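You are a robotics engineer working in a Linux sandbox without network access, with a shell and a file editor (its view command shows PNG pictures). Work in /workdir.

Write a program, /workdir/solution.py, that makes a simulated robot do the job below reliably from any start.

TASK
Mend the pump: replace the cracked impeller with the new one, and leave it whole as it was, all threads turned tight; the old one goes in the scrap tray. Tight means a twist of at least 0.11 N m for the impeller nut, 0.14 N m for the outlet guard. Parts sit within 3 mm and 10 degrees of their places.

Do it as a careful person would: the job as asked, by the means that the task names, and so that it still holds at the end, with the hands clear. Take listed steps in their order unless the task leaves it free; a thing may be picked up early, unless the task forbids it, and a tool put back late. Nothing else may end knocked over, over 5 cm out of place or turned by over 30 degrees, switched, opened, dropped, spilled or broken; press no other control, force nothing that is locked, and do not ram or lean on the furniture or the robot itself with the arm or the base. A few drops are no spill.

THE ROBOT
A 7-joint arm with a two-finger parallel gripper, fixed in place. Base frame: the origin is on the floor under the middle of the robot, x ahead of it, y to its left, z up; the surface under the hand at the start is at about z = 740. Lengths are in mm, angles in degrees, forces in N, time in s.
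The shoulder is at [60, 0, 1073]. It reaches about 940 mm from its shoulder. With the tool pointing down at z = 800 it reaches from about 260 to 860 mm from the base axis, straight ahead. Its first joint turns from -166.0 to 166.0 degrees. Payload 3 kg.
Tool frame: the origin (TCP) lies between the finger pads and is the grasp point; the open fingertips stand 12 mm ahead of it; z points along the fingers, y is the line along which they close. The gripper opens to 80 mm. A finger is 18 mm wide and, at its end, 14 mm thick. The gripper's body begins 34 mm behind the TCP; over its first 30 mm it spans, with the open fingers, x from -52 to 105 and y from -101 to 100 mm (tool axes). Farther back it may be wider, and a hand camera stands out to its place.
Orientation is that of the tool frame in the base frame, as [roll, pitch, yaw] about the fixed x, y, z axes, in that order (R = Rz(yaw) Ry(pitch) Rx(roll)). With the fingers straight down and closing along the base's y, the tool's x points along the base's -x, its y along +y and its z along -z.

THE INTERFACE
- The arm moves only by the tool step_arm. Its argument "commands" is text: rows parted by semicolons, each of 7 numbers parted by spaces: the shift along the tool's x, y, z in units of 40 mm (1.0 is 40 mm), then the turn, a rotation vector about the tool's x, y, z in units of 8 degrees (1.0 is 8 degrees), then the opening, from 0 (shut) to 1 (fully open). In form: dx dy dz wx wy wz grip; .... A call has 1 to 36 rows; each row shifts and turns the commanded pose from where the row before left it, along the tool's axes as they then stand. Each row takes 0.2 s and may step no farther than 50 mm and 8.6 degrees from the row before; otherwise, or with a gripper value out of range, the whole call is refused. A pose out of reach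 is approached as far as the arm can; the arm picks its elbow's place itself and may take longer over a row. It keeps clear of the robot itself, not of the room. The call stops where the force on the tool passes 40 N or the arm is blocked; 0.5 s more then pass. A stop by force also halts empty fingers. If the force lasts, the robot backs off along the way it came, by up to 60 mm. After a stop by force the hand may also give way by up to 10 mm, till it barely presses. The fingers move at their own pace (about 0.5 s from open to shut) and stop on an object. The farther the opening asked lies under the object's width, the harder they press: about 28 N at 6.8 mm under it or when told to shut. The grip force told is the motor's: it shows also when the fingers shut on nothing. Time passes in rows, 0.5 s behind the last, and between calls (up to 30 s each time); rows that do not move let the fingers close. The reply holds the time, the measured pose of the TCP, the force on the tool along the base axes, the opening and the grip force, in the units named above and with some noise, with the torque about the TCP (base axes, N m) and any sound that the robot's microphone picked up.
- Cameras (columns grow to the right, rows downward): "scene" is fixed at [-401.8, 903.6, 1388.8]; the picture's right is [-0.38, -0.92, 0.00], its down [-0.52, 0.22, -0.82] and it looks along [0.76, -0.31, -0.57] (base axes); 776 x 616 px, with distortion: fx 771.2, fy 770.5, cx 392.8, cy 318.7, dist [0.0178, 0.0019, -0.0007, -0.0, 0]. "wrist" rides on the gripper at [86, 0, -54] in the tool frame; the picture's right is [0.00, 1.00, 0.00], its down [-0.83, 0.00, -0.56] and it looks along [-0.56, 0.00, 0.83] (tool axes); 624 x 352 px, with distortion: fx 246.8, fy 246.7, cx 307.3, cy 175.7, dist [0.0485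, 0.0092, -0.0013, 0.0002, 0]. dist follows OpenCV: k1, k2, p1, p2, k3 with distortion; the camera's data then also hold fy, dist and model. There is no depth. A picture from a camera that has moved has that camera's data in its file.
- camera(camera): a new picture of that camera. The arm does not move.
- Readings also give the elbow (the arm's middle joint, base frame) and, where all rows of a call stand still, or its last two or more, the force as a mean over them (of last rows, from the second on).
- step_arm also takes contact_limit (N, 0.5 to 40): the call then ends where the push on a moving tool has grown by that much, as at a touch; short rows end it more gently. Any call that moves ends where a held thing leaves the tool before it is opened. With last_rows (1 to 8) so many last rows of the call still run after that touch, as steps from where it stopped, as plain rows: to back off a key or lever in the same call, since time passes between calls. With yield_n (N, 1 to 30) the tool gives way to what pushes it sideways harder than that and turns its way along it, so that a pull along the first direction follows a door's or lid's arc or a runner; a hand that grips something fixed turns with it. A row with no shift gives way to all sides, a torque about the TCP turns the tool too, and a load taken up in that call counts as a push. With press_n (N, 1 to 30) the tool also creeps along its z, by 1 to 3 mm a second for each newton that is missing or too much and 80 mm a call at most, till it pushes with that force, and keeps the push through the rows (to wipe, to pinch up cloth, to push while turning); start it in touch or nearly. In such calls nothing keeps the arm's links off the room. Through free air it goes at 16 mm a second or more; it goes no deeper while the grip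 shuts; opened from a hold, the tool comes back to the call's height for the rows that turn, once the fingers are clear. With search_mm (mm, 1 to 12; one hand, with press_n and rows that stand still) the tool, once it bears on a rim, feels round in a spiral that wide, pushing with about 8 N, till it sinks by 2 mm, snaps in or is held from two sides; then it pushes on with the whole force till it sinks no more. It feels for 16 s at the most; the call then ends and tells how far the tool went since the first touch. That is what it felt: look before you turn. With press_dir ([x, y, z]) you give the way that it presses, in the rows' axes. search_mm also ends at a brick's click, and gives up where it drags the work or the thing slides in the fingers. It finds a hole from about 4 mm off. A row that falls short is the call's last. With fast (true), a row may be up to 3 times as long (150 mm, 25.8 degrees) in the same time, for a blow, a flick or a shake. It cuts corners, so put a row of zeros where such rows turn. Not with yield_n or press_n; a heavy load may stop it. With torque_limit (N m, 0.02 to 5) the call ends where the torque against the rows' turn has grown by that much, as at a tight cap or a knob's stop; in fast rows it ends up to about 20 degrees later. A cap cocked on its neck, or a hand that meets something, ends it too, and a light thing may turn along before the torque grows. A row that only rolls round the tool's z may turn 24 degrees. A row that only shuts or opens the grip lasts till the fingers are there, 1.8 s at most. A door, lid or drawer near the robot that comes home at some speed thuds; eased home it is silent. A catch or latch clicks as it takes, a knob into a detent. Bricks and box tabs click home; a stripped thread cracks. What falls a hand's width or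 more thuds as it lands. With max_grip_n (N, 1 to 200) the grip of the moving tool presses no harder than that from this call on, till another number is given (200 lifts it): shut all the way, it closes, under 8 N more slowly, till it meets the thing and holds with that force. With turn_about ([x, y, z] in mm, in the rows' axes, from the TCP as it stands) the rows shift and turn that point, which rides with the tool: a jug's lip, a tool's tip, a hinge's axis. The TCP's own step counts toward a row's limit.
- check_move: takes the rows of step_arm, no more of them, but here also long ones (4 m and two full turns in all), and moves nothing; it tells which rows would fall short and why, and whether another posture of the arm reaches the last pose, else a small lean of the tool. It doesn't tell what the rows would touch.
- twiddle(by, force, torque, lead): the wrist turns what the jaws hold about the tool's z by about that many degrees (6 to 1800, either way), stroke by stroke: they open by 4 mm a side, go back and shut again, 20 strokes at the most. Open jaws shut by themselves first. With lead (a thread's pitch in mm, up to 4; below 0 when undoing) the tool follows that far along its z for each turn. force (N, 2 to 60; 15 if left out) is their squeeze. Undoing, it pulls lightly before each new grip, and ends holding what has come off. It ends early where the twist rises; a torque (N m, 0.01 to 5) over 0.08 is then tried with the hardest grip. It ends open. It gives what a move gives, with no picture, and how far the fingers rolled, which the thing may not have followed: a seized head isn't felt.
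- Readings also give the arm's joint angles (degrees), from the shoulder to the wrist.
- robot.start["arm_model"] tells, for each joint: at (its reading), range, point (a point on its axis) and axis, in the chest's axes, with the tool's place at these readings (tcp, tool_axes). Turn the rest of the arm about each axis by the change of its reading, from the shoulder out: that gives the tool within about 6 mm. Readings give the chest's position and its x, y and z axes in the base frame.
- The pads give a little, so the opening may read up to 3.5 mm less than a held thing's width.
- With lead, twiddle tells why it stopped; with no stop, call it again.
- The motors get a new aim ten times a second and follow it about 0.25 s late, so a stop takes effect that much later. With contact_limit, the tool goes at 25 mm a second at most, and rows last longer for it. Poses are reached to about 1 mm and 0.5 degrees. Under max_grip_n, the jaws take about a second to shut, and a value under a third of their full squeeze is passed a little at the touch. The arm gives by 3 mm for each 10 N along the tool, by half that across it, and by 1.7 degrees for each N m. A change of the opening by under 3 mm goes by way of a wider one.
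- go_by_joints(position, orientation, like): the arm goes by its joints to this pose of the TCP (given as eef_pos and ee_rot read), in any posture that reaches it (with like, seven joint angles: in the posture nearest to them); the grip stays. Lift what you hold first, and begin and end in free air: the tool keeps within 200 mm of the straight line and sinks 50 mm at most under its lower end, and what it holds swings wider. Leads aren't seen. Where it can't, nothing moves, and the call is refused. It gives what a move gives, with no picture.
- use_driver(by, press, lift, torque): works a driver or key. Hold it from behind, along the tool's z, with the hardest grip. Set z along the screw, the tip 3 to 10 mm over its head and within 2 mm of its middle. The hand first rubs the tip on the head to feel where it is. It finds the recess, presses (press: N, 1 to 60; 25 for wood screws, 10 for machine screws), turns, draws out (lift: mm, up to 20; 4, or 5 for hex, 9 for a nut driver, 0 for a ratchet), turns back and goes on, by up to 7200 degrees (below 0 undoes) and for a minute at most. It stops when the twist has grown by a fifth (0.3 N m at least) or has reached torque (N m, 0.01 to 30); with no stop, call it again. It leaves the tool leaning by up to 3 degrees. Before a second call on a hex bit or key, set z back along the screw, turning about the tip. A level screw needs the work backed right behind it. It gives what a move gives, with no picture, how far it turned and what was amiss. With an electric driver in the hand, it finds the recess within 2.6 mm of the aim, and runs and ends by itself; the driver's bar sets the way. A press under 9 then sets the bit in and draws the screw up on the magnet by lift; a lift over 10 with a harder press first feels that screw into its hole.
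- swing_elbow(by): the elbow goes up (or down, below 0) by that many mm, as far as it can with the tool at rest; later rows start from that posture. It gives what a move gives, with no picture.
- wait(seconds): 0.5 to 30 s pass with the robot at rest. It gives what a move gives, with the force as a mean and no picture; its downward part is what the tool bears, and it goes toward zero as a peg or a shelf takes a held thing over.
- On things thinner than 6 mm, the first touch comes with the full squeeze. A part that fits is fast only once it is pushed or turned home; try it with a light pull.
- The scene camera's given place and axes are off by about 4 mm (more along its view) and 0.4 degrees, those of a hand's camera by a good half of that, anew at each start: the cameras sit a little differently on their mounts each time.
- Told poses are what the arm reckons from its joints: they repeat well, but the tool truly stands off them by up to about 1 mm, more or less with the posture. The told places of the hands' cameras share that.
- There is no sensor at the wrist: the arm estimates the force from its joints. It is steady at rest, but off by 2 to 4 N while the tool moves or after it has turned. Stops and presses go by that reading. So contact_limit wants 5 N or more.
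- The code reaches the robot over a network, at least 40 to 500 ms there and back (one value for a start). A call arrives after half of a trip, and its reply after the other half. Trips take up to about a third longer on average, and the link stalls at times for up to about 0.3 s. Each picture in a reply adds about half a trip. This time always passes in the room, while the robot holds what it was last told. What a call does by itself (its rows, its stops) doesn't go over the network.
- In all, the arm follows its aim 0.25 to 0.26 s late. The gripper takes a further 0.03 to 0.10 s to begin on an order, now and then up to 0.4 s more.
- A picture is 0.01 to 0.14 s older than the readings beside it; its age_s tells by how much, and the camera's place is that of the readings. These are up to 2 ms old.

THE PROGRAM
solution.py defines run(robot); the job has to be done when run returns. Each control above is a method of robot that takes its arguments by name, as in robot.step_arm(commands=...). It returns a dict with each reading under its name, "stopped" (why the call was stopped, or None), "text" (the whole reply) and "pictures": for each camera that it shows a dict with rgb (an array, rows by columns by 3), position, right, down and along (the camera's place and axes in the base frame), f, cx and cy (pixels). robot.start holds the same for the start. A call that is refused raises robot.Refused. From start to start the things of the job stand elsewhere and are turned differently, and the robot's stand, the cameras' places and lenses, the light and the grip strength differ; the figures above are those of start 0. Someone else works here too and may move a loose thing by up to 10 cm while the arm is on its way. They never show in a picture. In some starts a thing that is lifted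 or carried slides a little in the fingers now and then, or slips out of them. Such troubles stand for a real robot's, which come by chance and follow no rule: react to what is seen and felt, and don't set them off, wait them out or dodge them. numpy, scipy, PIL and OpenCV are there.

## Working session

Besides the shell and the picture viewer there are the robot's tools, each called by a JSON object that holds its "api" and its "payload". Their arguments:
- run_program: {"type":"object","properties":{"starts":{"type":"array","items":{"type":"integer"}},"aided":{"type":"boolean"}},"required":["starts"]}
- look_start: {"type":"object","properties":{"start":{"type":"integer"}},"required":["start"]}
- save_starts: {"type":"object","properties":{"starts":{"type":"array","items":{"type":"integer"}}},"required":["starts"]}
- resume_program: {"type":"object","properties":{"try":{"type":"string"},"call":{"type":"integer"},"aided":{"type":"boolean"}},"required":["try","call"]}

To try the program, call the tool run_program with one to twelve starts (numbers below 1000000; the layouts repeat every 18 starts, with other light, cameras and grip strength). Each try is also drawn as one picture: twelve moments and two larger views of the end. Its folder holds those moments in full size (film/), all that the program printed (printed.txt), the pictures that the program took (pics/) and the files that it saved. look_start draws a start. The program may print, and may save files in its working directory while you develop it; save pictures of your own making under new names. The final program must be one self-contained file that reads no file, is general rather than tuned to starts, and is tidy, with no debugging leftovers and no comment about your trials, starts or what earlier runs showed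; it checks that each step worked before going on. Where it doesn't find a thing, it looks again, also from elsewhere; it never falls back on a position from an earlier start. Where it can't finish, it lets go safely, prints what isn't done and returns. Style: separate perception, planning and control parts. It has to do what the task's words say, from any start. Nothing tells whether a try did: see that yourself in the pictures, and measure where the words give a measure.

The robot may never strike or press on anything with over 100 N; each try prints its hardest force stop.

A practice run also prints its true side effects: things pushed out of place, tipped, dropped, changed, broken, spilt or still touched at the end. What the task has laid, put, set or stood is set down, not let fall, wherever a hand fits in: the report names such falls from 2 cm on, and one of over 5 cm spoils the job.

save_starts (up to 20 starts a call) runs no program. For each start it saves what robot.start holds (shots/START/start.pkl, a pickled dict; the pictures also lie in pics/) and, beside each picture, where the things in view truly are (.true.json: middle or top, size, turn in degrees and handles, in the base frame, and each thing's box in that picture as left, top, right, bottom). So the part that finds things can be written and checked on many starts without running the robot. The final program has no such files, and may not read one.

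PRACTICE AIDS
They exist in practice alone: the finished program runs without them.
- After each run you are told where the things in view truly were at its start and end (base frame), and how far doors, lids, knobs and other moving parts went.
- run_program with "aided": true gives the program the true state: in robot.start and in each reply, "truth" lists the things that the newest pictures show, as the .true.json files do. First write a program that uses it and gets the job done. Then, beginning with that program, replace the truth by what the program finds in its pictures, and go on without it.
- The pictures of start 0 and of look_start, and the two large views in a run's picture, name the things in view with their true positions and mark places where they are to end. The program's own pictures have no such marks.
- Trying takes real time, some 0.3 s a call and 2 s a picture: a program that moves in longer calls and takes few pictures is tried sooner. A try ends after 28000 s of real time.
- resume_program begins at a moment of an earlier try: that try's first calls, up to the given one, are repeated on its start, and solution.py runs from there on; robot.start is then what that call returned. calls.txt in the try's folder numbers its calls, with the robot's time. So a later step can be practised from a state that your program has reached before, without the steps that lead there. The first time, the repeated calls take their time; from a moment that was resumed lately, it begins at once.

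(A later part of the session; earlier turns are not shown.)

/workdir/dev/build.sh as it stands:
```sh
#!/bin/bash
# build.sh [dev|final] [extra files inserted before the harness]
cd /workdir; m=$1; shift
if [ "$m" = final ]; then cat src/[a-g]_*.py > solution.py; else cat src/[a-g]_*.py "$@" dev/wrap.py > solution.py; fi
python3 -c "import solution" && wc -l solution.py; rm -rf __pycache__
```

```bash
cd /workdir; cat src/g_job.py; cat dev/wrap.py dev/drop.py
```

```text
STROKE = 280.0
TIGHTENING_GRIP = 26.0  # fingers that slip at this grip have passed the torque asked for, and spare the thread
ATTEMPTS = 8


class Survey:
    """Finds the things of the job, moving the hand's camera to wherever it is needed."""

    def __init__(self, arm):
        self.arm, self.bench, self.first_views = arm, None, []

    def look_from(self, aim):
        arm, aim = self.arm, within_reach(aim)
        arm.rise(aim.place[2])
        if arm.aim.leaning:
            arm.move(arm.aim.plumb)
        arm.move(aim.raised_to(arm.tool.place[2]))
        if arm.tool.place[2] > aim.place[2] + 3:
            arm.descend(aim)
        return arm.look()

    def leave_start(self, goal):
        arm = self.arm
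        route = next((route for route in routes(arm.aim, goal) if arm.reaches(route)), [])
        if len(route) > 2:
            arm.follow(route[:-1])
        arm.state = arm.robot.swing_elbow(by=300)

    def spot_pump(self):
        """The guard's rough pose: from the fixed camera's hint, or else from a sweep over the room."""
        arm, height = self.arm, NOMINAL_BENCH + HIGH_LOOK
        _, hint = likeliest(find_pump(view, NOMINAL_BENCH) for view in (arm.overview(), arm.look()))
        ahead = bearing(arm.tool.place - SHOULDER)
        places = [SHOULDER + polar(520, angle) for angle in sorted(range(-90, 91, 30), key=lambda a: abs(a - ahead))]
        if hint:
            places.insert(0, hint.place - 60 * outward(hint.place))
        self.leave_start(Aim.over(places[0], height))
        for place in places:
            score, guard = find_pump(self.look_from(Aim.over(place, height)), NOMINAL_BENCH)
            if score > SURE:
                return guard
        raise Trouble('the pump is not to be seen')

    def gauge_pump(self, guard):
        """Finds the pump's axis and calibrates the camera on it; a touch on the knob gives its height."""
        arm, top = self.arm, guard.place[2] + GUARD.height
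        views = [self.look_from(Aim.over(guard.place, top + 80))]
        views += [self.look_from(Aim.over(guard.place, top + 40, twist)) for twist in (180, 90, 0, -90)]
        guard, _ = calibrate(views, guard, 10)
        top = guard.place[2] + GUARD.height
        arm.shut()
        arm.settle(Aim.over(guard.place, top + FINGERTIP + 12, -90))
        if not arm.feel(-24 * UP):
            raise Trouble('the outlet guard is not where it was seen')
        foot = arm.tool.place[2] - FINGERTIP - GUARD.height
        arm.rise(top + 40)
        arm.open(80)
        guard, arm.mount = calibrate(views, Pose.upright(at_height(guard.place, foot)), 0)
        views = [view.moved(arm.mount) for view in views]
        if likeness(GUARD, guard, views) < SURE:
            raise Trouble('the pump cannot be measured')
        level = foot - OUTLET_GUARD.seat
        return Pose(at_height(guard.place, level), find_plate(views, at_height(guard.place, level + PLATE_TOP)).axes)

    def panorama(self, pump, twist=0.0):
        """Pictures from over the pump and from both sides of it."""
        middle, height = pump.place - 90 * outward(pump.place), pump.place[2] + HIGH_LOOK
        return [self.look_from(Aim.over(middle + side * pump.axes[:, 0], height, twist)) for side in (-200, 0, 200)]

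    def chart(self):
        pump = self.gauge_pump(self.spot_pump())
        level, grid, views = pump.place[2], plan_grid(pump.place, 450, 3), self.first_views
        for twist in (0, 90, -90):
            views += self.panorama(pump, twist)
            tray = find_tray(views, pump.place, 450, level)
            spare = find_standing(NEW_IMPELLER, views, pump.place, 450, level)
            if min(tray[0], spare[0]) > SURE:
                bare = bare_bench(views + [self.arm.overview()], grid, pump)
                self.bench = Bench(pump, tray[1], spare[1], grid, bare)
                return
        raise Trouble('the scrap tray or the new impeller is not to be seen')

    def look_round(self, part, place, height, twists):
        spot = self.bench.lookout(part, place, height)
        self.arm.rise(self.bench.level + LOW_LOOK)
        return [self.look_from(Aim.over(spot, spot[2], twist)) for twist in twists]

    def confirm(self, part):
        """The pose of a part that was left standing upright; None if it is not seen there."""
        bench, place = self.bench, self.bench.parts[part].place
        views = self.look_round(part, place, bench.level + LOW_LOOK, (0, 90))
        score, pose = track(part, Pose.upright(at_height(place, bench.ground(place))), views, 9)
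        return pose if score > SURE else None

    def leads(self, part, last):
        """Places to look for the part at: near its last one, then wherever wider views hint at it."""
        bench, views = self.bench, []
        heights, earlier = bench.level + np.arange(5, 125, 9.0), () if part.spokes else self.first_views
        for twists, half, most in (((0, 90), 130, 1), ((180, -90), 250, 2)):
            views += self.look_round(part, last, bench.level + LOW_LOOK, twists)
            yield from hints(part, views, last, half, heights, most, earlier)
        for twist in (0, 180):
            views = self.panorama(bench.pump, twist) + [self.arm.overview()]
            yield from hints(part, views, bench.pump.place, 450, heights[::2], 4, earlier)

    def examine(self, part, lead):
        """The likeness and the pose of what lies at a lead, from close by and from three sides."""
        views = self.look_round(part, lead, lead[2] + 1.4 * part.shape.radius + 45, (-60, 60, 180))
        core, *_ = hints(part, views, lead, 25, lead[2] + np.arange(-60, 61, 6.0), 1) or [lead]
        return find_lying(part, views, core, self.bench.ground(core))

    def locate(self, part):
        """The part's pose, wherever and however it lies; the bench keeps note of it."""
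        last, tried = self.bench.parts[part].place, []
        for lead in self.leads(part, last):
            if all(span(lead, other) > 15 for other in tried):
                tried.append(lead)
                score, pose = self.examine(part, lead)
                if score > SURE:
                    self.bench.parts[part] = pose
                    return pose
        raise Trouble(f'the {part.name} is not to be seen')

    def sees_tray(self):
        """Tells whether the hand's camera shows the tray in its place; if not, finds the tray anew."""
        bench = self.bench
        if track_tray(self.arm.look(), bench.tray)[0] > SURE + 0.05:
            return True
        score, tray = find_tray(self.panorama(bench.pump), bench.pump.place, 450, bench.level)
        if score < SURE:
            raise Trouble('the scrap tray is not to be seen')
        bench.tray = tray
        return False

    def on_pump(self, part):
        """The pose of a part that should sit on the pump's axis; None if it is not seen there."""
        seat = self.bench.seat(part)
        view = self.look_from(Aim.over(seat.place, seat.place[2] + working_height(part) + 45, self.arm.aim.twist))
        score, pose = measure_height(part, seat, [view])
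        return pose if score > SURE else None


class Mechanic:
    """The skills that move the parts; each raises Trouble if what it sees or feels is amiss."""

    def __init__(self, arm, survey):
        self.arm, self.survey, self.bench = arm, survey, survey.bench
        self.shaft_yaw = None

    def way_to(self, aim):
        return self.bench.way(self.arm.aim, aim, self.arm.sag)

    def lift_clear(self):
        self.arm.rise(self.way_to(self.arm.aim)[0].place[2])

    def travel(self, aim):
        """Takes the hand to above the aim, over everything on the bench."""
        first, *stops = self.way_to(aim)
        self.arm.rise(first.place[2])
        for stop in stops:
            self.arm.move(stop, 30)

    def choose(self, choices):
        """The first (aim, grip) that the arm can get to."""
        for aim, grip in itertools.islice(choices, 40):
            if self.arm.reaches([self.arm.aim, *self.way_to(aim), aim]):
                return aim, grip
        raise Trouble('the arm finds no pose for its hand')

    def check_hold(self):
        arm = self.arm
        score, hold = find_held(arm.part, arm.look(), arm.hold)
        arm.hold = hold if score > LIKELY else arm.hold
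        if score <= LIKELY or hold.tilt < 175:
            raise Trouble(f'the {arm.part.name} does not sit well in the fingers')

    def let_go(self):
        arm = self.arm
        self.bench.parts[arm.part] = arm.held
        arm.open(arm.grip.opening)
        arm.shift(-35 * arm.tool.axis)

    def close_in(self, part):
        """Brings the open jaws round the part, following it if it is moved meanwhile; gives the grip."""
        arm, bench, shunned = self.arm, self.bench, []
        for _ in range(6):
            aim, grip = self.choose(bench.grasps(part, shunned))
            self.travel(aim.backed(50))
            arm.open(grip.opening + 10)
            for distance in (50, 20):
                arm.descend(aim.backed(distance))
                pose, view = bench.parts[part], arm.look()
                score, seen = track(part, pose, [view])
                shift, ray = seen.place - pose.place, unit(pose.place - view.camera.place)
                shift -= aim.leaning * ray * (ray @ shift)
                if score < LIKELY or np.linalg.norm(shift) > 4:
                    break
                aim, bench.parts[part] = aim.shifted(shift), Pose(pose.place + shift, seen.axes)
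            else:
                arm.open(grip.opening)
                arm.settle(aim.backed(18))
                arm.feel(18 * aim.tool.axis, 7)
                if np.linalg.norm(arm.tool.place - aim.place) < 3.5:
                    return grip
                shunned.append(aim)
                arm.shift(-25 * aim.tool.axis)
            self.survey.locate(part)
        raise Trouble(f'the hand cannot get at the {part.name}')

    def unscrew(self, part):
        """Undoes the part stroke by stroke, till a light pull takes it off."""
        arm, pose, grip = self.arm, self.bench.parts[part], part.grips[0]
        aim = Aim.over(self.bench.pump.place, pose.place[2] + working_height(part), YAW_RANGE[0] + 5)
        self.travel(aim.backed(20))
        arm.open(grip.opening)
        arm.settle(aim.backed(20))
        arm.feel(-20 * UP, 7)
        for stroke in range(14):
            rise = UP * min(stroke * STROKE / 360 * part.pitch, THREAD_LENGTH)
            arm.settle(aim.shifted(rise))
            arm.seize(part, Pose.upright(pose.place + rise), grip)
            arm.roll(-STROKE, part.pitch)
            if not arm.feel(7 * UP, 7):
                return
            arm.open(grip.opening)
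        raise Trouble(f'the {part.name} does not come off')

    def take(self, part, undisturbed):
        """Ends with the part in the hand, straight and lifted clear, wherever and however it lay."""
        arm, bench, survey = self.arm, self.bench, self.survey
        for attempt in range(6):
            if bench.on_axis(bench.parts[part]):
                seen = survey.on_pump(part)
            else:
                seen = undisturbed and not attempt and survey.confirm(part)
            pose = bench.parts[part] = seen or survey.locate(part)
            if part is OLD_IMPELLER and self.shaft_yaw is None:
                self.shaft_yaw = pose.yaw
            if part.pitch and bench.on_axis(pose):
                self.unscrew(part)
            else:
                grip = self.close_in(part)
                arm.seize(part, bench.parts[part], grip)
            del bench.parts[part]
            if arm.feel(30 * UP, 15):
                raise Trouble(f'the {part.name} catches on something')
            self.lift_clear()
            if arm.grip is part.grips[0] and arm.hold.tilt > 177:
                return self.check_hold()
            self.park(part)
        raise Trouble(f'the {part.name} cannot be stood upright')

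    def lower(self, aim):
        """Lowers the held part till it bears on something; gives its height over where it should end."""
        arm = self.arm
        arm.descend(aim.shifted(18 * UP))
        if not arm.feel(-40 * UP):
            raise Trouble(f'nothing bears the {arm.part.name}')
        return arm.tool.place[2] - aim.place[2]

    def carry(self, place):
        """Takes the held part to above that place; gives the hand's aim for setting it down."""
        arm = self.arm
        aim, _ = self.choose(self.bench.releases(arm.part, arm.grip, arm.hold, place))
        self.travel(aim)
        return aim

    def park(self, part):
        for _ in range(3):
            spot = self.bench.free_spot(part, self.arm.tool.place)
            if self.lower(self.carry(spot)) < 13:
                return self.let_go()
            self.bench.cover(spot, part.shape.radius)
        raise Trouble(f'there is no room for the {part.name}')

    def scrap(self, part):
        bench, survey = self.bench, self.survey
        aim = self.carry(bench.tray.place + UP * TRAY_FLOOR)
        if not survey.sees_tray():
            aim = self.carry(bench.tray.place + UP * TRAY_FLOOR)
        if self.lower(aim) > 13:
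            raise Trouble(f'the {part.name} does not go into the tray')
        self.let_go()
        bench.parts[part] = survey.confirm(part) or survey.locate(part)
        survey.sees_tray()
        if not bench.in_tray(bench.parts[part]):
            raise Trouble(f'the {part.name} is not in the tray')

    def present(self, part, twist):
        """Holds the part just over the pump's axis; gives the hand's aim for it when it is seated."""
        arm = self.arm
        self.travel(Aim.over(self.bench.pump.place, 0, twist))
        self.check_hold()
        yaw = arm.aim.yaw + (0 if part.pitch else wrap(self.shaft_yaw - arm.held.yaw, 360 / part.shape.count))
        aim = Aim(np.zeros(3), yaw)
        aim = aim.shifted(self.bench.seat(part).place - aim.tool.point(arm.hold.place))
        arm.settle(aim.raised_to(arm.tool.place[2]))
        return aim

    def check_seated(self, part):
        pose = self.survey.on_pump(part)
        if pose is None or pose.place[2] > self.bench.seat(part).place[2] + 2:
            raise Trouble(f'the {part.name} is not down on its seat')
        self.bench.parts[part] = pose

    def slide_on(self, part):
        arm = self.arm
        aim = self.present(part, 0)
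        arm.feel(UP * (aim.place[2] - 6 - arm.tool.place[2]), 7)
        if arm.tool.place[2] > aim.place[2] + 4:
            raise Trouble(f'the {part.name} does not go onto the shaft')
        self.let_go()
        self.check_seated(part)

    def stands_fast(self, part):
        """Turns on a little, and tells whether the fingers slip round the part instead of turning it."""
        arm = self.arm
        if part.spokes:
            before = spoke_wave(arm.look(), arm.held, 2)[1]
            arm.roll(180 / part.shape.count)
            return abs(np.angle(spoke_wave(arm.look(), arm.held, 2)[1] / before, deg=True)) < 50
        widths = []
        for _ in range(6):
            arm.roll(6)
            widths.append(arm.width)
        return np.ptp(widths) > 0.55

    def screw_on(self, part):
        arm, grip = self.arm, part.grips[0]
        aim = self.present(part, YAW_RANGE[1] - 5)
        arm.shut(TIGHTENING_GRIP)
        gap = self.lower(aim) - 0.7
        if gap > THREAD_LENGTH + 3:
            raise Trouble(f'the {part.name} does not find its thread')
        arm.shift(-0.7 * UP)
        seat, stalls = self.bench.seat(part), 0
        aim = Aim(seat.place + UP * working_height(part), aim.yaw)
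        for _ in range(14):
            arm.roll(STROKE - 36, part.pitch if gap > 0.5 else 0.0)
            stalls = stalls + 1 if self.stands_fast(part) else 0
            if stalls == 2:
                self.let_go()
                return self.check_seated(part)
            gap = max(gap - STROKE / 360 * part.pitch, 0)
            self.bench.parts[part] = Pose.upright(seat.place + UP * gap)
            arm.open(grip.opening)
            arm.settle(aim.shifted(UP * gap))
            arm.seize(part, self.bench.parts[part], grip, TIGHTENING_GRIP)
        raise Trouble(f'the {part.name} does not get tight')

    def free_hand(self):
        """After trouble: sets down what is still held, and draws the open hand back."""
        arm = self.arm
        if arm.part and arm.width > arm.least_width:
            try:
                if not arm.feel(20 * UP, 10):
                    return self.park(arm.part)
            except Trouble as trouble:
                print(f'{trouble}')
        if arm.part:
            self.bench.parts[arm.part] = arm.held
        arm.open(max(arm.width + 18, arm.grip.opening if arm.part else 0))
        self.lift_clear()

    def shift_part(self, part, deliver):
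        for attempt in range(ATTEMPTS):
            try:
                self.take(part, undisturbed=not attempt)
                return deliver(self, part)
            except Trouble as trouble:
                print(f'{trouble}; trying again')
                self.free_hand()
        raise Trouble(f'too much trouble with the {part.name}')


STEPS = [('take the outlet guard off', OUTLET_GUARD, Mechanic.park),
         ('take the impeller nut off', IMPELLER_NUT, Mechanic.park),
         ('put the cracked impeller in the scrap tray', OLD_IMPELLER, Mechanic.scrap),
         ('fit the new impeller', NEW_IMPELLER, Mechanic.slide_on),
         ('screw the impeller nut tight', IMPELLER_NUT, Mechanic.screw_on),
         ('screw the outlet guard tight', OUTLET_GUARD, Mechanic.screw_on)]


def run(robot):
    arm, left = Arm(robot), list(STEPS)
    try:
        survey = Survey(arm)
        survey.chart()
        mechanic = Mechanic(arm, survey)
        while left:
            mechanic.shift_part(*left[0][1:])
            left.pop(0)
        print('The pump is mended.')
    except (Trouble, robot.Refused) as trouble:
        print(f'Stopped: {trouble}. Not done: ' + '; '.join(words for words, _, _ in left) + '.')
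    with contextlib.suppress(Trouble, robot.Refused):
        arm.stand_down()


# ---- development harness (not part of the final file) ----
import pickle, time, traceback, io, contextlib, builtins
np.set_printoptions(suppress=True, linewidth=200, precision=1)
_W = []; _LOG = []; _T = {}; _ARM = [None]; _N = [0]; _SAVE = True
def _log(*a): _LOG.append(f"{_ARM[0].state['t']:7.1f} " + ' '.join(str(x) for x in a))
def print(*a):
    _log('PRINT', *a)
    if 'on purpose' not in a[0]: builtins.print(f"{_ARM[0].state['t']:.0f}", a[0].replace('; trying again', '')[:70])
def _note(r):
    for x in r.get('truth') or []:
        if 'centre' in x: _T[x['name']] = x
def _tr(name):
    x = _T.get(name); return '' if not x else f"TRUE {x['centre'][:2]} {x['foot_top_z']} yaw {x['yaw']} tilt {x['tilt']}"
def _fmt(x):
    if isinstance(x, Pose): return f'<{x.place} tilt {x.tilt:.0f} yaw {x.yaw:.0f}>'
    if isinstance(x, Aim): return f'<{x.place} tw {x.yaw - easy_yaw(x.place):.0f} lean {np.linalg.norm(x.lean):.0f}>'
    if isinstance(x, Part): return x.name
    if isinstance(x, Grip): return f'grip{x.width}'
    if isinstance(x, tuple): return '(' + ' '.join(_fmt(y) for y in x) + ')'
    if isinstance(x, float): return f'{x:.2f}'
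    if isinstance(x, (np.ndarray, int, bool, np.bool_, str, type(None))): return str(x)
    return ''
def _spy(owner, name, quiet=False):
    f = owner[name] if isinstance(owner, dict) else getattr(owner, name)
    def g(*a, **k):
        t0 = time.time()
        if quiet: _log('>', name, *[_fmt(x) for x in a[1:]])
        r = f(*a, **k); part = next((x for x in a if isinstance(x, Part)), None); arm = _ARM[0]
        if not quiet: _log(name, part.name if part else '', _fmt(r), f'#{_N[0]-1} {time.time()-t0:.1f}s', f'w{arm.width} z{arm.tool.place[2]}', _tr(part.name) if part else '')
        return r
    if isinstance(owner, dict): owner[name] = g
    else: setattr(owner, name, g)
class _Robot:
    def __init__(s, r): s.r = r; s.start = r.start; s.Refused = r.Refused; s.n = 0; _note(r.start)
    def __getattr__(s, name):
        def g(**k):
            r = getattr(s.r, name)(**k); _note(r); s.n += 1
            if 'width' in r: _W.append((r['width'], r['wrist_torque'][2]))
            if name == 'check_move':
                if 'would fall short' in r: _log('SHORT', str(r['would fall short'])[:100])
            elif 'fell short' in r.get('text', '') or 'blocked' in (r.get('stopped') or ''): _log('TEXT', r['text'][:200])
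            for q in r:
                if 'sound' in q or 'hear' in q: _log('SOUND', r[q])
            if name == 'camera':
                arm = _ARM[0]; d = dict(r['pictures'][k['camera']])
                d.update(eef_pos=arm.state['eef_pos'], ee_rot=arm.state['ee_rot'], width=arm.width, truth=r.get('truth'), mount=arm.mount, holding=arm.part and arm.part.name, hold=arm.hold and tuple(arm.hold), call=s.n)
                d['rgb'] = cv2.imencode('.jpg', np.asarray(d['rgb']), [1, 97, cv2.IMWRITE_JPEG_SAMPLING_FACTOR, cv2.IMWRITE_JPEG_SAMPLING_FACTOR_444])[1]
                if _SAVE: pickle.dump(d, open(f'{_N[0]:03d}_v.pkl', 'wb'))
                _N[0] += 1
            return r
        return g
for _n in ('find_pump', 'calibrate', 'find_tray', 'find_lying', 'track_tray', 'measure_height', 'find_held'): _spy(globals(), _n)
for _n in ('free_spot',): _spy(Bench, _n)
for _n in ('feel', 'seize'): _spy(Arm, _n)
for _n in ('gauge_pump', 'locate', 'confirm'): _spy(Survey, _n)
for _n in ('lower', 'stands_fast', 'present', 'choose'): _spy(Mechanic, _n)
_spy(Survey, 'examine', True)
for _n in ('take', 'free_hand', 'let_go', 'close_in'): _spy(Mechanic, _n, True)
_sf = Mechanic.stands_fast
def _sf2(s, part):
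    _W.clear(); r = _sf(s, part)
    _log('widths', [w for w, _ in _W], [t for _, t in _W], s.arm.state['finger_force'], _tr(part.name))
    return r
Mechanic.stands_fast = _sf2
_track = track
def track(part, pose, views, *a):
    r = _track(part, pose, views, *a)
    if traceback.extract_stack()[-2].name == 'close_in': _log('track', part.name, _fmt(r), f'#{_N[0]-1}', _tr(part.name))
    return r
_init = Arm.__init__
def _arm_init(s, r): _init(s, r); _ARM[0] = s
Arm.__init__ = _arm_init
_run = run
def run(robot):
    try: _run(_Robot(robot))
    except Exception as e: builtins.print(traceback.format_exc()[-900:] if type(e).__name__ != '_Quit' else 'quit'); _LOG.append(traceback.format_exc())
    open('log.txt', 'w').write('\n'.join(_LOG) + '\n')


# ---- practice only: let parts fall on their way, to exercise the recovery ----
DROPS = {'outlet guard': 1, 'impeller nut': 1, 'cracked impeller': 1, 'new impeller': 2}
ATTEMPTS = 9
_rng = [None]; _left = {}
_travel = Mechanic.travel
def _drop_travel(self, aim):
    arm = self.arm
    if _rng[0] is None: _rng[0] = np.random.default_rng(int(abs(arm.robot.start['eef_pos'][0]) * 10) + SEED)
    if arm.part and _left.get('n', 0) > 0 and span(aim.place, arm.tool.place) > 60 and arm.hold.tilt > 176 and arm.grip is arm.part.grips[0]:
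        _left['n'] -= 1
        self.lift_clear(); a = arm.aim; goal = aim.raised_to(a.place[2])._replace(yaw=a.yaw, lean=a.lean)
        rows = rows_between(a, goal, 30); k = int(_rng[0].integers(0, len(rows)))
        part, hold = arm.part, arm.hold
        first = arm.commands(rows[:k] or [np.zeros(6)]); arm.opening = 80.0
        arm.state = arm.robot.step_arm(commands=first + ';' + arm.commands(rows[k:k + 2]))
        arm.state = arm.robot.step_arm(commands=arm.commands([np.zeros(6)] * 4)); arm.state['width'] = 0.0
        arm.overview(); _log('DROP', part.name, 'from pump', round(span(a.place + (goal.place - a.place) * min(k + 1, len(rows)) / len(rows), self.bench.pump.place)), _tr(part.name))
        raise Trouble('dropped on purpose')
    return _travel(self, aim)
Mechanic.travel = _drop_travel
_shift_part = Mechanic.shift_part
def _sp(self, part, deliver):
    _left['n'] = DROPS.get(part.name, 0); return _shift_part(self, part, deliver)
Mechanic.shift_part = _sp
SEED = 0
```

```bash
cd /workdir; cat src/c_see.py src/d_find.py; cat dev/lib.py
```

```text
# ------------------------------------------------------------------------------------------------
# Perception
# ------------------------------------------------------------------------------------------------

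def sample(image, pixels, order=cv2.INTER_LINEAR):
    """The image's values at an array of pixel positions of any shape."""
    flat = pixels.reshape(-1, 2).astype(np.float32)
    grid = np.resize(flat, (len(flat) // 1024 + 1, 1024, 2))
    values = cv2.remap(image, grid, None, order, borderMode=cv2.BORDER_REPLICATE)
    return values.reshape(-1, *image.shape[2:])[:len(flat)].reshape(pixels.shape[:-1] + image.shape[2:])


class View:
    """A picture with its camera. A wrist picture also has the tool's pose and the jaws' opening."""

    def __init__(self, picture, tool=None, opening=0.0, mount=np.zeros(6)):
        self.image = cv2.GaussianBlur(np.asarray(picture['rgb'], np.float32), (0, 0), 0.6)
        pixels = self.image[::4, ::4].reshape(-1, 3)
        greys = pixels[(pixels.min(1) > 0.7 * pixels.max(1)) & (pixels.max(1) > 50)]
        self.hsv = cv2.cvtColor(self.image / np.median(greys if len(greys) else pixels + 1, 0), cv2.COLOR_RGB2HSV)
        self.size = np.array(self.image.shape[1::-1])
        self.focal = np.array([picture['f'], picture.get('fy', picture['f'])], float)
        self.middle = np.array([picture['cx'], picture['cy']], float)
        self.distortion = np.array(picture.get('dist', np.zeros(5)), float)
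        axes = np.array([picture['right'], picture['down'], picture['along']], float).T
        self.camera = Pose(np.array(picture['position'], float), axes)
        self.tool, self.clear, self.grains = tool, np.ones(self.image.shape[:2], np.uint8), {}
        if tool is not None:
            self.camera = self.moved(mount).camera
            for side in (-1, 1):
                corners = [(x, side * (opening / 2 + y), z) for x in (-10.5, 10.5) for y, z in FINGER_PROFILE]
                hull = cv2.convexHull(self.project(tool.point(corners)).round().astype(np.int32))
                cv2.fillConvexPoly(self.clear, hull, 0)

    def moved(self, mount):
        """This view after a shift and a turn of the camera's mount, both along the tool's axes."""
        if not mount.any():
            return self
        view, (shift, twist) = copy.copy(self), mount.reshape(2, 3) @ self.tool.axes.T
        view.camera = Pose(self.camera.place + shift, turn(twist) @ self.camera.axes)
        return view

    def project(self, points):
        local = self.camera.local(points)
        depth = np.maximum(local[..., 2], 1.0)
        x, y = np.clip(local[..., 0] / depth, -3, 3), np.clip(local[..., 1] / depth, -3, 3)
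        k1, k2, p1, p2, k3 = self.distortion
        r2 = x * x + y * y
        bend = np.maximum(1 + r2 * (k1 + r2 * (k2 + r2 * k3)), 0.7)
        return self.middle + self.focal * np.stack([x * bend + 2 * p1 * x * y + p2 * (r2 + 2 * x * x),
                                                    y * bend + 2 * p2 * x * y + p1 * (r2 + 2 * y * y)], -1)

    def ray(self, pixel):
        scaled = (np.asarray(pixel, float) - self.middle) / self.focal
        x, y = cv2.undistortPoints(scaled.reshape(1, 1, 2), np.eye(3), self.distortion)[0, 0]
        return unit(self.camera.axes @ [x, y, 1.0])

    def hit(self, pixel, z):
        ray = self.ray(pixel)
        return self.camera.place + ray * (z - self.camera.place[2]) / min(ray[2], -1e-3)

    def shows(self, pixels):
        inside = np.all((pixels > 2) & (pixels < self.size - 3), -1)
        return inside & (sample(self.clear, pixels, cv2.INTER_NEAREST) > 0)

    def flatten(self, points):
        """The picture laid onto a grid of points, and where on the grid it has something to show."""
        pixels = self.project(points)
        return sample(self.image, pixels), self.shows(pixels)

    def tinted(self, points, colour):
        """Which of these points show in the colour, and which show at all."""
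        pixels = self.project(points)
        hue, saturation, value = np.moveaxis(sample(self.hsv, pixels, cv2.INTER_NEAREST), -1, 0)
        shown = self.shows(pixels)
        hued = (hue - colour[0]) % 360 < colour[1] - colour[0]
        return shown & hued & (saturation > colour[2]) & (saturation <= colour[3]) & (value > 0.2), shown

    def grain(self, blur):
        """The way the edges run at each pixel, as a vector at twice the angle of their normal."""
        if blur not in self.grains:
            level = cv2.GaussianBlur(self.image.mean(2), (0, 0), 4)[..., None] + 20
            gx, gy = (cv2.Sobel(self.image, -1, *d) / 8 / level for d in ((1, 0), (0, 1)))
            xx, yy, xy = (cv2.GaussianBlur(p.sum(2), (0, 0), 0.7) for p in (gx * gx, gy * gy, gx * gy))
            field = np.dstack([xx - yy, 2 * xy]) / (xx + yy + EDGE_CONTRAST ** 2)[..., None]
            self.grains[blur] = cv2.GaussianBlur(field, (0, 0), blur) if blur else field
        return self.grains[blur]

    def normals(self, points, tangents):
        pixels = self.project(points)
        return pixels, unit(self.project(points + 0.2 * tangents) - pixels)[..., ::-1] * [-1, 1]

    def agreement(self, points, tangents, blur=0):
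        """For each edge point: 1 on a like edge in the picture, about 0 elsewhere; and if it shows."""
        pixels, normal = self.normals(points, tangents)
        grain, nx, ny = sample(self.grain(blur), pixels), normal[..., 0], normal[..., 1]
        shown = self.shows(pixels)
        return (grain[..., 0] * (nx * nx - ny * ny) + grain[..., 1] * 2 * nx * ny) * shown, shown

    def nearest_edges(self, points, tangents, reach):
        """The picture's edges within `reach` pixels of these: their places, normals and weights."""
        pixels, normal = self.normals(points, tangents)
        along, steps = normal[:, ::-1] * [1, -1], np.arange(-reach - 1, reach + 1.01, 0.5)
        profile = sum(sample(self.image, (pixels + k * along)[:, None] + steps[:, None] * normal[:, None],
                             cv2.INTER_CUBIC) for k in (-1, 0, 1)) / 3
        slope = np.linalg.norm(profile[:, 2:] - profile[:, :-2], axis=-1) / (profile.mean((1, 2))[:, None] + 20)
        before, here, after, steps = slope[:, :-2], slope[:, 1:-1], slope[:, 2:], steps[2:-2]
        peaks = (here >= before) & (here > after)
        best = np.arange(len(pixels)), np.argmax(peaks * np.sqrt(here) * np.exp(-(steps / reach) ** 2), 1)
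        bulge = np.minimum(before[best] - 2 * here[best] + after[best], -1e-9)
        offset = steps[best[1]] + np.clip(0.25 * (before[best] - after[best]) / bulge, -0.25, 0.25)
        weight = peaks.any(1) * self.shows(pixels) * here[best] / (here[best] + 2 * EDGE_CONTRAST)
        return pixels + offset[:, None] * normal, normal, weight


def edges_of(shape, pose, view):
    points, tangents = shape.outline(pose.local(view.camera.place))
    return pose.point(points), tangents @ pose.axes.T


def likeness(shape, pose, views):
    """How well the two best pictures show the shape at this pose: near 1 if fully, near 0 if not."""
    scores = [score.sum() / max(shown.sum(), 0.5 * len(shown), 1)
              for score, shown in (view.agreement(*edges_of(shape, pose, view)) for view in views)]
    return float(np.mean(sorted(scores)[-2:]))


def fit(shape, pose, views, slack, reaches=(4, 3, 2, 1.5), axes=np.eye(3), mount_slack=np.zeros(6)):
    """Draws a pose onto the pictures' edges; returns it with the correction of the camera's mount.

    slack: how far the pose may be off, as shifts along and turns about `axes` (0 holds one fast).
    """
    scale = np.r_[slack, mount_slack]
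    free = np.flatnonzero(scale)
    pivot = pose.point([0, 0, shape.height / 2])

    def unpack(x):
        change = np.zeros(12)
        change[free] = x * scale[free]
        twist = turn(axes @ change[3:6])
        return Pose(pivot + twist @ (pose.place - pivot) + axes @ change[:3], twist @ pose.axes), change[6:]

    def misses(x, matches):
        trial, mount = unpack(x)
        return np.concatenate([((view.moved(mount).project(trial.point(points)) - targets) * normal).sum(1)
                               for view, (points, targets, normal, _) in zip(views, matches)])

    x = np.zeros(len(free))
    for reach in reaches:
        (trial, mount), matches = unpack(x), []
        for view in (view.moved(mount) for view in views):
            points, tangents = edges_of(shape, trial, view)
            matches.append((trial.local(points), *view.nearest_edges(points, tangents, reach)))
        strength = np.concatenate([match[3] for match in matches])
        miss = misses(x, matches)
        slopes = np.stack([misses(x + 1e-3 * e, matches) - miss for e in np.eye(len(x))], 1) / 1e-3
        step = np.zeros(len(x))
        for width in (reach, reach / 2, reach / 3, reach / 3):
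            weighted = slopes.T * strength / (1 + ((miss + slopes @ step) / width) ** 2)
            step = -np.linalg.solve(weighted @ slopes + 2 * np.eye(len(x)), weighted @ miss + 2 * x)
        x = x + step
    return unpack(x)


def plan_grid(middle, half, cell, axes=np.eye(3)):
    k = np.arange(-round(half / cell), round(half / cell) + 1) * cell
    return np.asarray(middle, float) + k[None, :, None] * axes[:, 0] + k[:, None, None] * axes[:, 1]


def correlate(image, kernel):
    return cv2.filter2D(image.astype(np.float32), -1, kernel.astype(np.float32), borderType=cv2.BORDER_CONSTANT)


def rosette(view, grid, count, inner, outer):
    """How much the picture looks like `count` spokes round each grid point (complex), in blue."""
    cell = np.linalg.norm(grid[0, 1] - grid[0, 0])
    image, shown = view.flatten(grid)
    shade = np.log(image[..., 2] + 8)
    shade = (shade - cv2.GaussianBlur(shade, (0, 0), np.pi * (inner + outer) / (2 * count * cell))) * shown
    k = np.arange(-int(outer / cell), int(outer / cell) + 1) * cell
    offsets = k[None] + 1j * k[:, None]
    ring = (abs(offsets) > inner) & (abs(offsets) < outer)
    ring, phase = ring / ring.sum(), count * np.angle(offsets)
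    wave = correlate(shade, ring * np.cos(phase)) + 1j * correlate(shade, ring * np.sin(phase))
    return wave / np.sqrt(np.maximum(correlate(shade ** 2, ring), 0) + 0.03 ** 2)


def summits(score, spread, most):
    """The indices of the highest local maxima of a map."""
    score = score - 1e-6 * np.linspace(0, 1, score.size).reshape(score.shape)
    found = np.argwhere((score == ndimage.maximum_filter(score, spread)) & (score > 1e-4))
    return sorted(map(tuple, found), key=lambda index: -score[index])[:most]


def likeliest(trials):
    """The best of some (score, pose) pairs; (0, None) if none scores."""
    return max([(0.0, None), *trials], key=lambda trial: trial[0])


def disc_share(mask, radius, cell):
    k = np.arange(-int(radius / cell), int(radius / cell) + 1) * cell
    disc = np.hypot(k[None], k[:, None]) <= radius
    return correlate(mask, disc / disc.sum())


def cue(part, view, grid, cell):
    """How much the picture suggests the part's core at each grid point: by spokes, and by colour."""
    score = abs(rosette(view, grid, part.shape.count, *part.spokes)) if part.spokes else 0.0
    if part.colour:
        tinted, radius = view.tinted(grid, part.colour)[0], part.shape.radius
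        patch = np.maximum(disc_share(tinted, radius, cell) - 1.5 * disc_share(tinted, 2.5 * radius, cell), 0)
        score = score * np.minimum(1.0, 8 * patch) + patch
    return score


def evidence(part, views, grid, cell):
    seen = sum(disc_share(view.shows(view.project(grid)), part.shape.radius, cell) for view in views)
    return sum(cue(part, view, grid, cell) for view in views) / np.maximum(seen, min(1.8, 0.6 * len(views)))


def hints(part, views, middle, half, heights, most=4, earlier=()):
    """Places where the part's core may be, best first; what the earlier pictures show does not count."""
    cell, radius, found = 3.0 if part.shape is IMPELLER else 2.0, part.shape.radius, []
    for z in heights:
        grid = plan_grid(at_height(middle, z), half + radius, cell)
        score = evidence(part, views, grid, cell)
        if earlier:
            score -= 3 * ndimage.maximum_filter(evidence(part, earlier, grid, cell), 7)
        found += [(score[index], grid[index]) for index in summits(score, 11, most)]
    places = []
    for _, place in sorted(found, key=lambda hint: -hint[0]):
        if all(np.linalg.norm(place - other) > max(12, 0.6 * radius) for other in places):
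            places.append(place)
    return places[:most]


def ranked(shape, poses, views, shifts, blur):
    """Each of the poses under the best of these shifts, with the best first."""
    trials = []
    for pose in poses:
        scores, shown, count = 0.0, 0, 0
        for view in views:
            points, tangents = (a[::2] for a in edges_of(shape, pose, view))
            score, seen = view.agreement(points + shifts[:, None], tangents, blur)
            scores, shown, count = scores + score.sum(1), shown + seen.sum(1), count + len(points)
        scores = scores / np.maximum(shown, 0.5 * count)
        trials.append((scores.max(), Pose(pose.place + shifts[scores.argmax()], pose.axes)))
    return [pose for _, pose in sorted(trials, key=lambda trial: -trial[0])]


def slide(shape, poses, views, shifts, blur):
    return ranked(shape, poses, views, shifts, blur)[0]


def lattice(x, y, z, step):
    """Shifts of up to x, y and z either way."""
    return np.array(list(itertools.product(*(np.arange(-(k // step), k // step + 1) * step for k in (x, y, z)))))


def spins(shape, pose, step):
    """The pose in all its distinct turns about its own axis, with the rim moving by `step` each time."""
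    angles = np.arange(0, 360 / shape.count, np.degrees(step / shape.radius)) if shape.count > 1 else [0.0]
    return [pose.carry(Pose.upright(np.zeros(3), angle)) for angle in angles]


def rated(part, pose, views):
    """The likeness, lessened if the thing lacks the part's colour, and the pose. The new impeller is not tan."""
    score = likeness(part.shape, pose, views)
    if part.shape is GUARD:
        return score, pose
    radii, heights = ([20.0, 28.0], [7.0]) if part.shape is IMPELLER else ([10.0], [4.0, 8.5, 13.0])
    skin = pose.point(polar(np.c_[radii], np.arange(0, 360, 60), np.c_[heights]))
    tinted, shown = np.sum([view.tinted(skin, part.colour or TAN) for view in views], (0, 2, 3))
    share = tinted / max(shown, 1)
    return score * min(1.0, (share if part.colour else 1 - share) / 0.7) ** 2, pose


def track(part, pose, views, slack=6.0):
    """The likeness and the pose of a part that may have moved a little over whatever bears it."""
    shape = part.shape
    pose = slide(shape, spins(shape, pose, 3.0), views, lattice(slack, slack, 0, 1.5), 1.0)
    return rated(part, fit(shape, pose, views, [3, 3, 0, 0, 0, 5 * (shape.count > 1)], (3, 2, 1.5))[0], views)


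def find_standing(part, views, middle, half, level):
    """The likeness and the pose of the part, if it stands upright near there on this level."""
    return likeliest(track(part, Pose.upright(at_height(core, level)), views)
                     for core in hints(part, views, middle, half, [level + part.core]))


def posed(part, core, tilt, heading):
    axes = turn(polar(tilt, heading))
    return Pose(core - part.core * axes[:, 2], axes)


def refined(part, pose, views, ground):
    """Fits a rough pose to the pictures; what all but lies flat, or on the ground, is made to."""
    shape, spin = part.shape, 5 * (part.shape.count > 1)
    pose = slide(shape, spins(shape, pose, 3.0), views, lattice(4, 4, 8, 2.0), 1.0)
    pose, _ = fit(shape, pose, views, [3, 3, 4, 12, 12, 8], (5, 4, 4, 3, 3, 2, 1.5))
    if abs(pose.axis[2]) > 0.99:
        pose = Pose(pose.place, turn(swing_to(UP * np.sign(pose.axis[2]), pose.axis)) @ pose.axes)
    gap = pose.point(shape.points)[:, 2].min() - ground
    pose = Pose(pose.place - UP * gap * (gap < 7), pose.axes)
    return rated(part, fit(shape, pose, views, [2, 2, 0, 0, 0, spin], (2, 1.5))[0], views)


def find_lying(part, views, core, ground):
    """The likeness and the pose of the part about there, however it lies."""
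    shape, reach = part.shape, 0.2 * part.shape.radius + 4
    flat = [slide(shape, spins(shape, posed(part, core, tilt, 0), 5.0), views, lattice(3, 3, shape.radius, 3.0), 1.5)
            for tilt in (0, 180)]
    tumbled = [posed(part, core, tilt, heading) for tilt in range(18, 180, 18)
               for heading in np.linspace(0, 360, round(20 * np.sin(np.radians(tilt))), endpoint=False)]
    tumbled = [spun for pose in tumbled for spun in spins(shape, pose, 10.0 if shape is IMPELLER else 99.0)]
    tumbled = ranked(shape, tumbled, views, lattice(reach, reach, reach, reach / 2), 2.0)
    _, best = likeliest(refined(part, pose, views, ground) for pose in flat + tumbled[:8])
    if best is None:
        return 0.0, None
    reversed_ = best.carry(Pose(UP * 2 * part.core, turn([180, 0, 0])))
    return likeliest(refined(part, pose, views, ground) for pose in (best, reversed_))


def measure_height(part, pose, views):
    """The likeness and the pose of a part that sits on the pump's axis, at about this height."""
    shape = part.shape
    pose = slide(shape, spins(shape, pose, 3.0), views, lattice(0, 0, 12, 1.0), 1.0)
    return rated(part, fit(shape, pose, views, [0, 0, 3, 0, 0, 5 * (shape.count > 1)], (3, 2, 1.5))[0], views)


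def find_pump(view, level):
    """The likeness and the pose of the guard, where the picture shows one over a blue plate."""
    grid = plan_grid(at_height(SHOULDER, level + PLATE_TOP), 900, 6)
    blue = disc_share(view.tinted(grid, BLUE)[0], 80, 6) - 0.03
    grille = OUTLET_GUARD._replace(colour=None)
    return likeliest(find_standing(grille, [view], grid[index], 60, level + grille.seat)
                     for index in summits(blue, 21, 6))


def spoke_wave(view, pose, half):
    """The middle of the guard's grille near this pose, and its spokes' turn as a complex wave."""
    core = pose.point(UP * OUTLET_GUARD.core)
    grid = plan_grid(core, half + GUARD.radius, 0.75)
    wave = rosette(view, grid, GUARD.count, *OUTLET_GUARD.spokes)
    near = np.linalg.norm(grid - core, axis=-1) <= half
    best = np.unravel_index(np.argmax(abs(wave) * near), near.shape)
    return grid[best], wave[best]


def calibrate(views, guard, height_slack):
    """From views all round the fitted guard: its pose, and how the wrist camera sits on its mount."""
    middles, waves = zip(*(spoke_wave(view, guard, 15) for view in views))
    system = np.vstack([np.c_[np.eye(2), -view.tool.axes[:2, :2]] for view in views])
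    x, y, *bias = np.linalg.lstsq(system, np.array(middles)[:, :2].ravel(), rcond=None)[0]
    mount = np.r_[bias, np.zeros(4)]
    guard = Pose.upright([x, y, guard.place[2]], np.degrees(np.angle(sum(waves))) / GUARD.count)
    guard, rest = fit(GUARD, guard, [view.moved(mount) for view in views], [3, 3, height_slack, 0, 0, 5],
                      (4, 3, 2, 1.5, 1.5), mount_slack=[2, 2, 2, 0.25, 0.25, 0.25])
    return guard, mount + rest


def find_plate(views, middle):
    pose = slide(PLATE, spins(PLATE, Pose.upright(middle), 3.0), views, np.zeros((1, 3)), 1.0)
    return fit(PLATE, pose, views, [0, 0, 1, 0, 0, 3])[0]


def find_tray(views, middle, half, level):
    """The likeness and the pose of the tray, if it stands near there."""
    grid, found = plan_grid(at_height(middle, level + TRAY.height / 2), half + TRAY.radius, 4), []
    tinted, shown = np.sum([view.tinted(grid, ORANGE) for view in views], 0)
    for index in summits(disc_share(tinted / np.maximum(shown, 1), 75, 4) - 0.2, 25, 3):
        poses = spins(TRAY, Pose.upright(at_height(grid[index], level)), 7.0)
        for pose in ranked(TRAY, poses, views, lattice(36, 36, 0, 3.0), 1.5)[:5]:
            pose, _ = fit(TRAY, pose, views, [4, 4, 0, 0, 0, 4])
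            found.append((max(likeness(TRAY, pose, [view]) for view in views), pose))
    return likeliest(found)


def track_tray(view, tray):
    tray, _ = fit(TRAY, tray, [view], [4, 4, 0, 0, 0, 4], (5, 4, 3, 2))
    return likeness(TRAY, tray, [view]), tray


def bare_bench(views, grid, pump):
    """Where on the grid any picture shows the plain bench top that lies round the pump."""
    cell = np.linalg.norm(grid[0, 1] - grid[0, 0])
    around = abs(np.linalg.norm(grid - pump.place, axis=-1) - 160) < 60
    bare = np.zeros(grid.shape[:2], bool)
    for view in views:
        pixels, tones = view.project(grid), np.log(cv2.GaussianBlur(view.image, (0, 0), 1.3) + 15)
        slopes = np.linalg.norm([cv2.Sobel(tones, -1, *d) / 8 for d in ((1, 0), (0, 1))], axis=0).mean(-1)
        tone, slope = sample(tones, pixels), sample(cv2.dilate(slopes, np.ones((3, 3))), pixels)
        plain = view.shows(pixels) & (unit(view.camera.place - grid)[..., 2] > 0.45)
        if (plain & around).sum() * cell ** 2 < 10000:
            continue
        plain &= slope < 0.008 + 2 * np.percentile(slope[plain & around], 25)
        tone -= np.median(tone[plain & around], 0)
        plain &= (np.ptp(tone, axis=-1) < 0.13) & (abs(tone.mean(-1)) < 0.7)
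        patches, _ = ndimage.label(ndimage.distance_transform_edt(plain) * cell > 14)
        sizes = np.bincount(patches[around], minlength=patches.max() + 1) * cell ** 2
        bare |= ndimage.distance_transform_edt(~((patches > 0) & (sizes[patches] > 1200))) * cell <= 14
    return bare


def find_held(part, view, hold):
    """The likeness of the part in the fingers, and its pose in the tool's frame; `hold` is the last one."""
    shape, tool = part.shape, view.tool
    shifts = (lattice(2, 0, 8, 1.0) + [0, 0, 4]) @ tool.axes.T
    pose = slide(shape, spins(shape, tool.carry(hold), 2.0), [view], shifts, 1.5)
    pose, _ = fit(shape, pose, [view], [1.5, 1, 3, 1, 3, 5 * (shape.count > 1)], (5, 4, 3, 2, 2), tool.axes)
    return likeness(shape, pose, [view]), tool.relative(pose)
import glob,pickle,sys,os,json,time
for _f in sorted(glob.glob('/workdir/src/[a-e]_*.py')): exec(compile(open(_f).read(),_f,'exec'))
np.set_printoptions(suppress=True,linewidth=170,precision=2)
def load(f,mount=np.zeros(6)):
    c=pickle.load(open(f,'rb'))
    if c['rgb'].shape[0]>500: v=View(c)
    else: v=View(c,Pose(np.array(c['eef_pos'],float),Rotation.from_euler('xyz',c['ee_rot'],degrees=True).as_matrix()),c['width'],mount)
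    v.truth={x['name']:x for x in (c.get('truth') or []) if 'centre' in x}; v.holding=c.get('holding'); v.file=f
    return v
def files(run,tag): return sorted(glob.glob(f'{run}/*_{tag}.pkl'),key=lambda f:int(os.path.basename(f).split('_')[0]))
def tpose(t): return Pose.upright([*t['centre'][:2],t['foot_top_z'][0]],t['yaw'])
def overlay(v,shape,pose,size=380,half=None,dots=True):
    P=pose.point([0,0,shape.height/2]); u=v.project(P); s=(half or shape.radius*1.35+5)*v.focal[0]/v.camera.local(P)[2]; k=size/2/s
    im=cv2.warpAffine(v.image[:,:,::-1].copy(),np.array([[k,0,size/2-k*u[0]],[0,k,size/2-k*u[1]]]),(size,size),flags=cv2.INTER_CUBIC)
    im=np.ascontiguousarray((255*np.clip(im/np.percentile(im,99.5),0,1)**0.8).astype(np.uint8))
    if dots:
        uv=v.project(edges_of(shape,pose,v)[0])
        for q,ok in zip((uv-u)*k+size/2,v.shows(uv)): cv2.circle(im,tuple(int(round(a)) for a in q),1,(0,255,0) if ok else (0,0,255),-1)
    return im
def label(im,t): cv2.putText(im,t,(3,14),0,0.45,(255,255,0),1); return im
def sheet(ims,cols,out='/tmp/a.png'):
    ims=list(ims)
    while len(ims)%cols: ims.append(np.zeros_like(ims[0]))
    cv2.imwrite(out,np.vstack([np.hstack(ims[i:i+cols]) for i in range(0,len(ims),cols)]))
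RUNS=sorted(glob.glob('/workdir/runs/025_start*'))+['/workdir/runs/015_start5']
PARTS={p.name:p for p in (OUTLET_GUARD,IMPELLER_NUT,OLD_IMPELLER,NEW_IMPELLER)}
def vw(run,k):
    f=glob.glob(f'/workdir/runs/{run}/{k:03d}_v.pkl')[0]; c=pickle.load(open(f,'rb')); c['rgb']=cv2.imdecode(c['rgb'],1)
    if c['rgb'].shape[0]>500: v=View(c)
    else: v=View(c,Pose(np.array(c['eef_pos'],float),Rotation.from_euler('xyz',c['ee_rot'],degrees=True).as_matrix()),c['width'],c['mount'])
    v.truth={x['name']:x for x in (c.get('truth') or []) if 'centre' in x}; v.holding=c.get('holding'); v.file=f; v.raw=c
    return v
def bgr(v): return np.ascontiguousarray(v.image[:,:,::-1].clip(0,255).astype(np.uint8))
```

```bash
cd /workdir; dev/build.sh final; ls runs | tail -8; grep -n -v -E "widths|stands_fast|SHORT" runs/033_start3/log.txt | tail -50 | cut -c1-220
```

```text
1427 solution.py
032_start4
032_start8
033_start1
033_start2
033_start3
033_start5
033_start6
033_start7
186:  937.3 track new impeller (0.66 <[534.7 634.7 753.8] tilt 0 yaw 26>) #91 TRUE [534.0, 634.0] [740.0, 765.0] yaw 26.0 tilt 180
187:  944.5 track new impeller (0.60 <[535.1 634.4 753.8] tilt 0 yaw 26>) #92 TRUE [534.0, 634.0] [740.0, 765.0] yaw 26.0 tilt 180
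188:  950.7 feel  False #92 1.9s w37.0 z780.3 
189:  951.8 PRINT the jaws missed the new impeller; trying again
190:  951.8 > free_hand
191:  954.7 > take new impeller
192:  966.6 > examine new impeller [535.1 634.4 763.2]
193:  977.0 find_lying new impeller (0.70 <[535.4 634.1 753.8] tilt 0 yaw 26>) #97 9.6s w18.0 z1041.1 TRUE [534.0, 634.0] [740.0, 765.0] yaw 26.0 tilt 180
194:  977.0 locate new impeller <[535.4 634.1 753.8] tilt 0 yaw 26> #97 27.2s w18.0 z1041.1 TRUE [534.0, 634.0] [740.0, 765.0] yaw 26.0 tilt 180
195:  977.0 > close_in new impeller
196:  977.0 choose  (<[534.3 633.3 780.7] tw 163 lean 12> grip19) #97 6.6s w18.0 z1041.1 
197: 1002.6 track new impeller (0.66 <[534.7 634.4 753.8] tilt 0 yaw 26>) #98 TRUE [534.0, 634.0] [740.0, 765.0] yaw 26.0 tilt 180
198: 1005.9 track new impeller (0.59 <[534.9 634.3 753.8] tilt 0 yaw 26>) #99 TRUE [534.0, 634.0] [740.0, 765.0] yaw 26.0 tilt 180
199: 1014.9 feel  False #99 1.2s w37.0 z780.9 
200: 1016.1 PRINT the jaws missed the new impeller; trying again
201: 1016.1 > free_hand
202: 1018.9 > take new impeller
203: 1030.5 > examine new impeller [534.9 634.3 763.2]
204: 1041.0 find_lying new impeller (0.69 <[535.5 634.2 754. ] tilt 0 yaw 26>) #104 11.7s w18.0 z1042.5 TRUE [534.0, 634.0] [740.0, 765.0] yaw 26.0 tilt 180
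205: 1041.0 locate new impeller <[535.5 634.2 754. ] tilt 0 yaw 26> #104 27.6s w18.0 z1042.5 TRUE [534.0, 634.0] [740.0, 765.0] yaw 26.0 tilt 180
206: 1041.0 > close_in new impeller
207: 1041.0 choose  (<[534.4 633.4 780.8] tw 163 lean 12> grip19) #104 7.8s w18.0 z1042.5 
208: 1069.9 track new impeller (0.66 <[535.1 634.5 754. ] tilt 0 yaw 26>) #105 TRUE [534.0, 634.0] [740.0, 765.0] yaw 26.0 tilt 180
209: 1076.1 track new impeller (0.60 <[534.9 634.6 754. ] tilt 0 yaw 26>) #106 TRUE [534.0, 634.0] [740.0, 765.0] yaw 26.0 tilt 180
210: 1083.3 feel  False #106 1.2s w37.0 z781.1 
211: 1084.5 PRINT the jaws missed the new impeller; trying again
212: 1084.5 > free_hand
213: 1087.4 > take new impeller
214: 1098.9 > examine new impeller [534.9 634.6 763.2]
215: 1109.2 find_lying new impeller (0.69 <[535.5 634.2 753.9] tilt 0 yaw 26>) #111 11.9s w18.0 z1041.0 TRUE [534.0, 634.0] [740.0, 765.0] yaw 26.0 tilt 180
216: 1109.2 locate new impeller <[535.5 634.2 753.9] tilt 0 yaw 26> #111 27.8s w18.0 z1041.0 TRUE [534.0, 634.0] [740.0, 765.0] yaw 26.0 tilt 180
217: 1109.2 > close_in new impeller
218: 1109.2 choose  (<[534.4 633.4 780.8] tw 163 lean 12> grip19) #111 7.4s w18.0 z1041.0 
219: 1137.7 track new impeller (0.64 <[535.1 634.4 753.9] tilt 0 yaw 26>) #112 TRUE [534.0, 634.0] [740.0, 765.0] yaw 26.0 tilt 180
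220: 1144.0 track new impeller (0.61 <[534.9 634.6 753.9] tilt 0 yaw 26>) #113 TRUE [534.0, 634.0] [740.0, 765.0] yaw 26.0 tilt 180
221: 1149.5 feel  False #113 2.3s w37.0 z781.7 
222: 1150.6 PRINT the jaws missed the new impeller; trying again
223: 1150.6 > free_hand
224: 1153.5 > take new impeller
225: 1165.3 > examine new impeller [534.9 634.6 763.2]
226: 1175.5 find_lying new impeller (0.68 <[535.5 634.1 754.1] tilt 0 yaw 26>) #118 11.5s w18.0 z1042.5 TRUE [534.0, 634.0] [740.0, 765.0] yaw 26.0 tilt 180
227: 1175.5 locate new impeller <[535.5 634.1 754.1] tilt 0 yaw 26> #118 31.3s w18.0 z1042.5 TRUE [534.0, 634.0] [740.0, 765.0] yaw 26.0 tilt 180
228: 1175.5 > close_in new impeller
229: 1175.5 choose  (<[534.4 633.3 780.9] tw 163 lean 12> grip19) #118 6.4s w18.0 z1042.5 
230: 1202.8 track new impeller (0.65 <[534.8 634.6 754.1] tilt 0 yaw 26>) #119 TRUE [534.0, 634.0] [740.0, 765.0] yaw 26.0 tilt 180
231: 1207.1 track new impeller (0.60 <[534.9 634.3 754.1] tilt 0 yaw 26>) #120 TRUE [534.0, 634.0] [740.0, 765.0] yaw 26.0 tilt 180
232: 1216.4 feel  False #120 1.4s w37.0 z781.2 
233: 1217.5 PRINT the jaws missed the new impeller; trying again
234: 1217.5 > free_hand
235: 1220.2 PRINT Stopped: too much trouble with the new impeller. Not done: fit the new impeller; screw the impeller nut tight; screw the outlet guard tight.
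```

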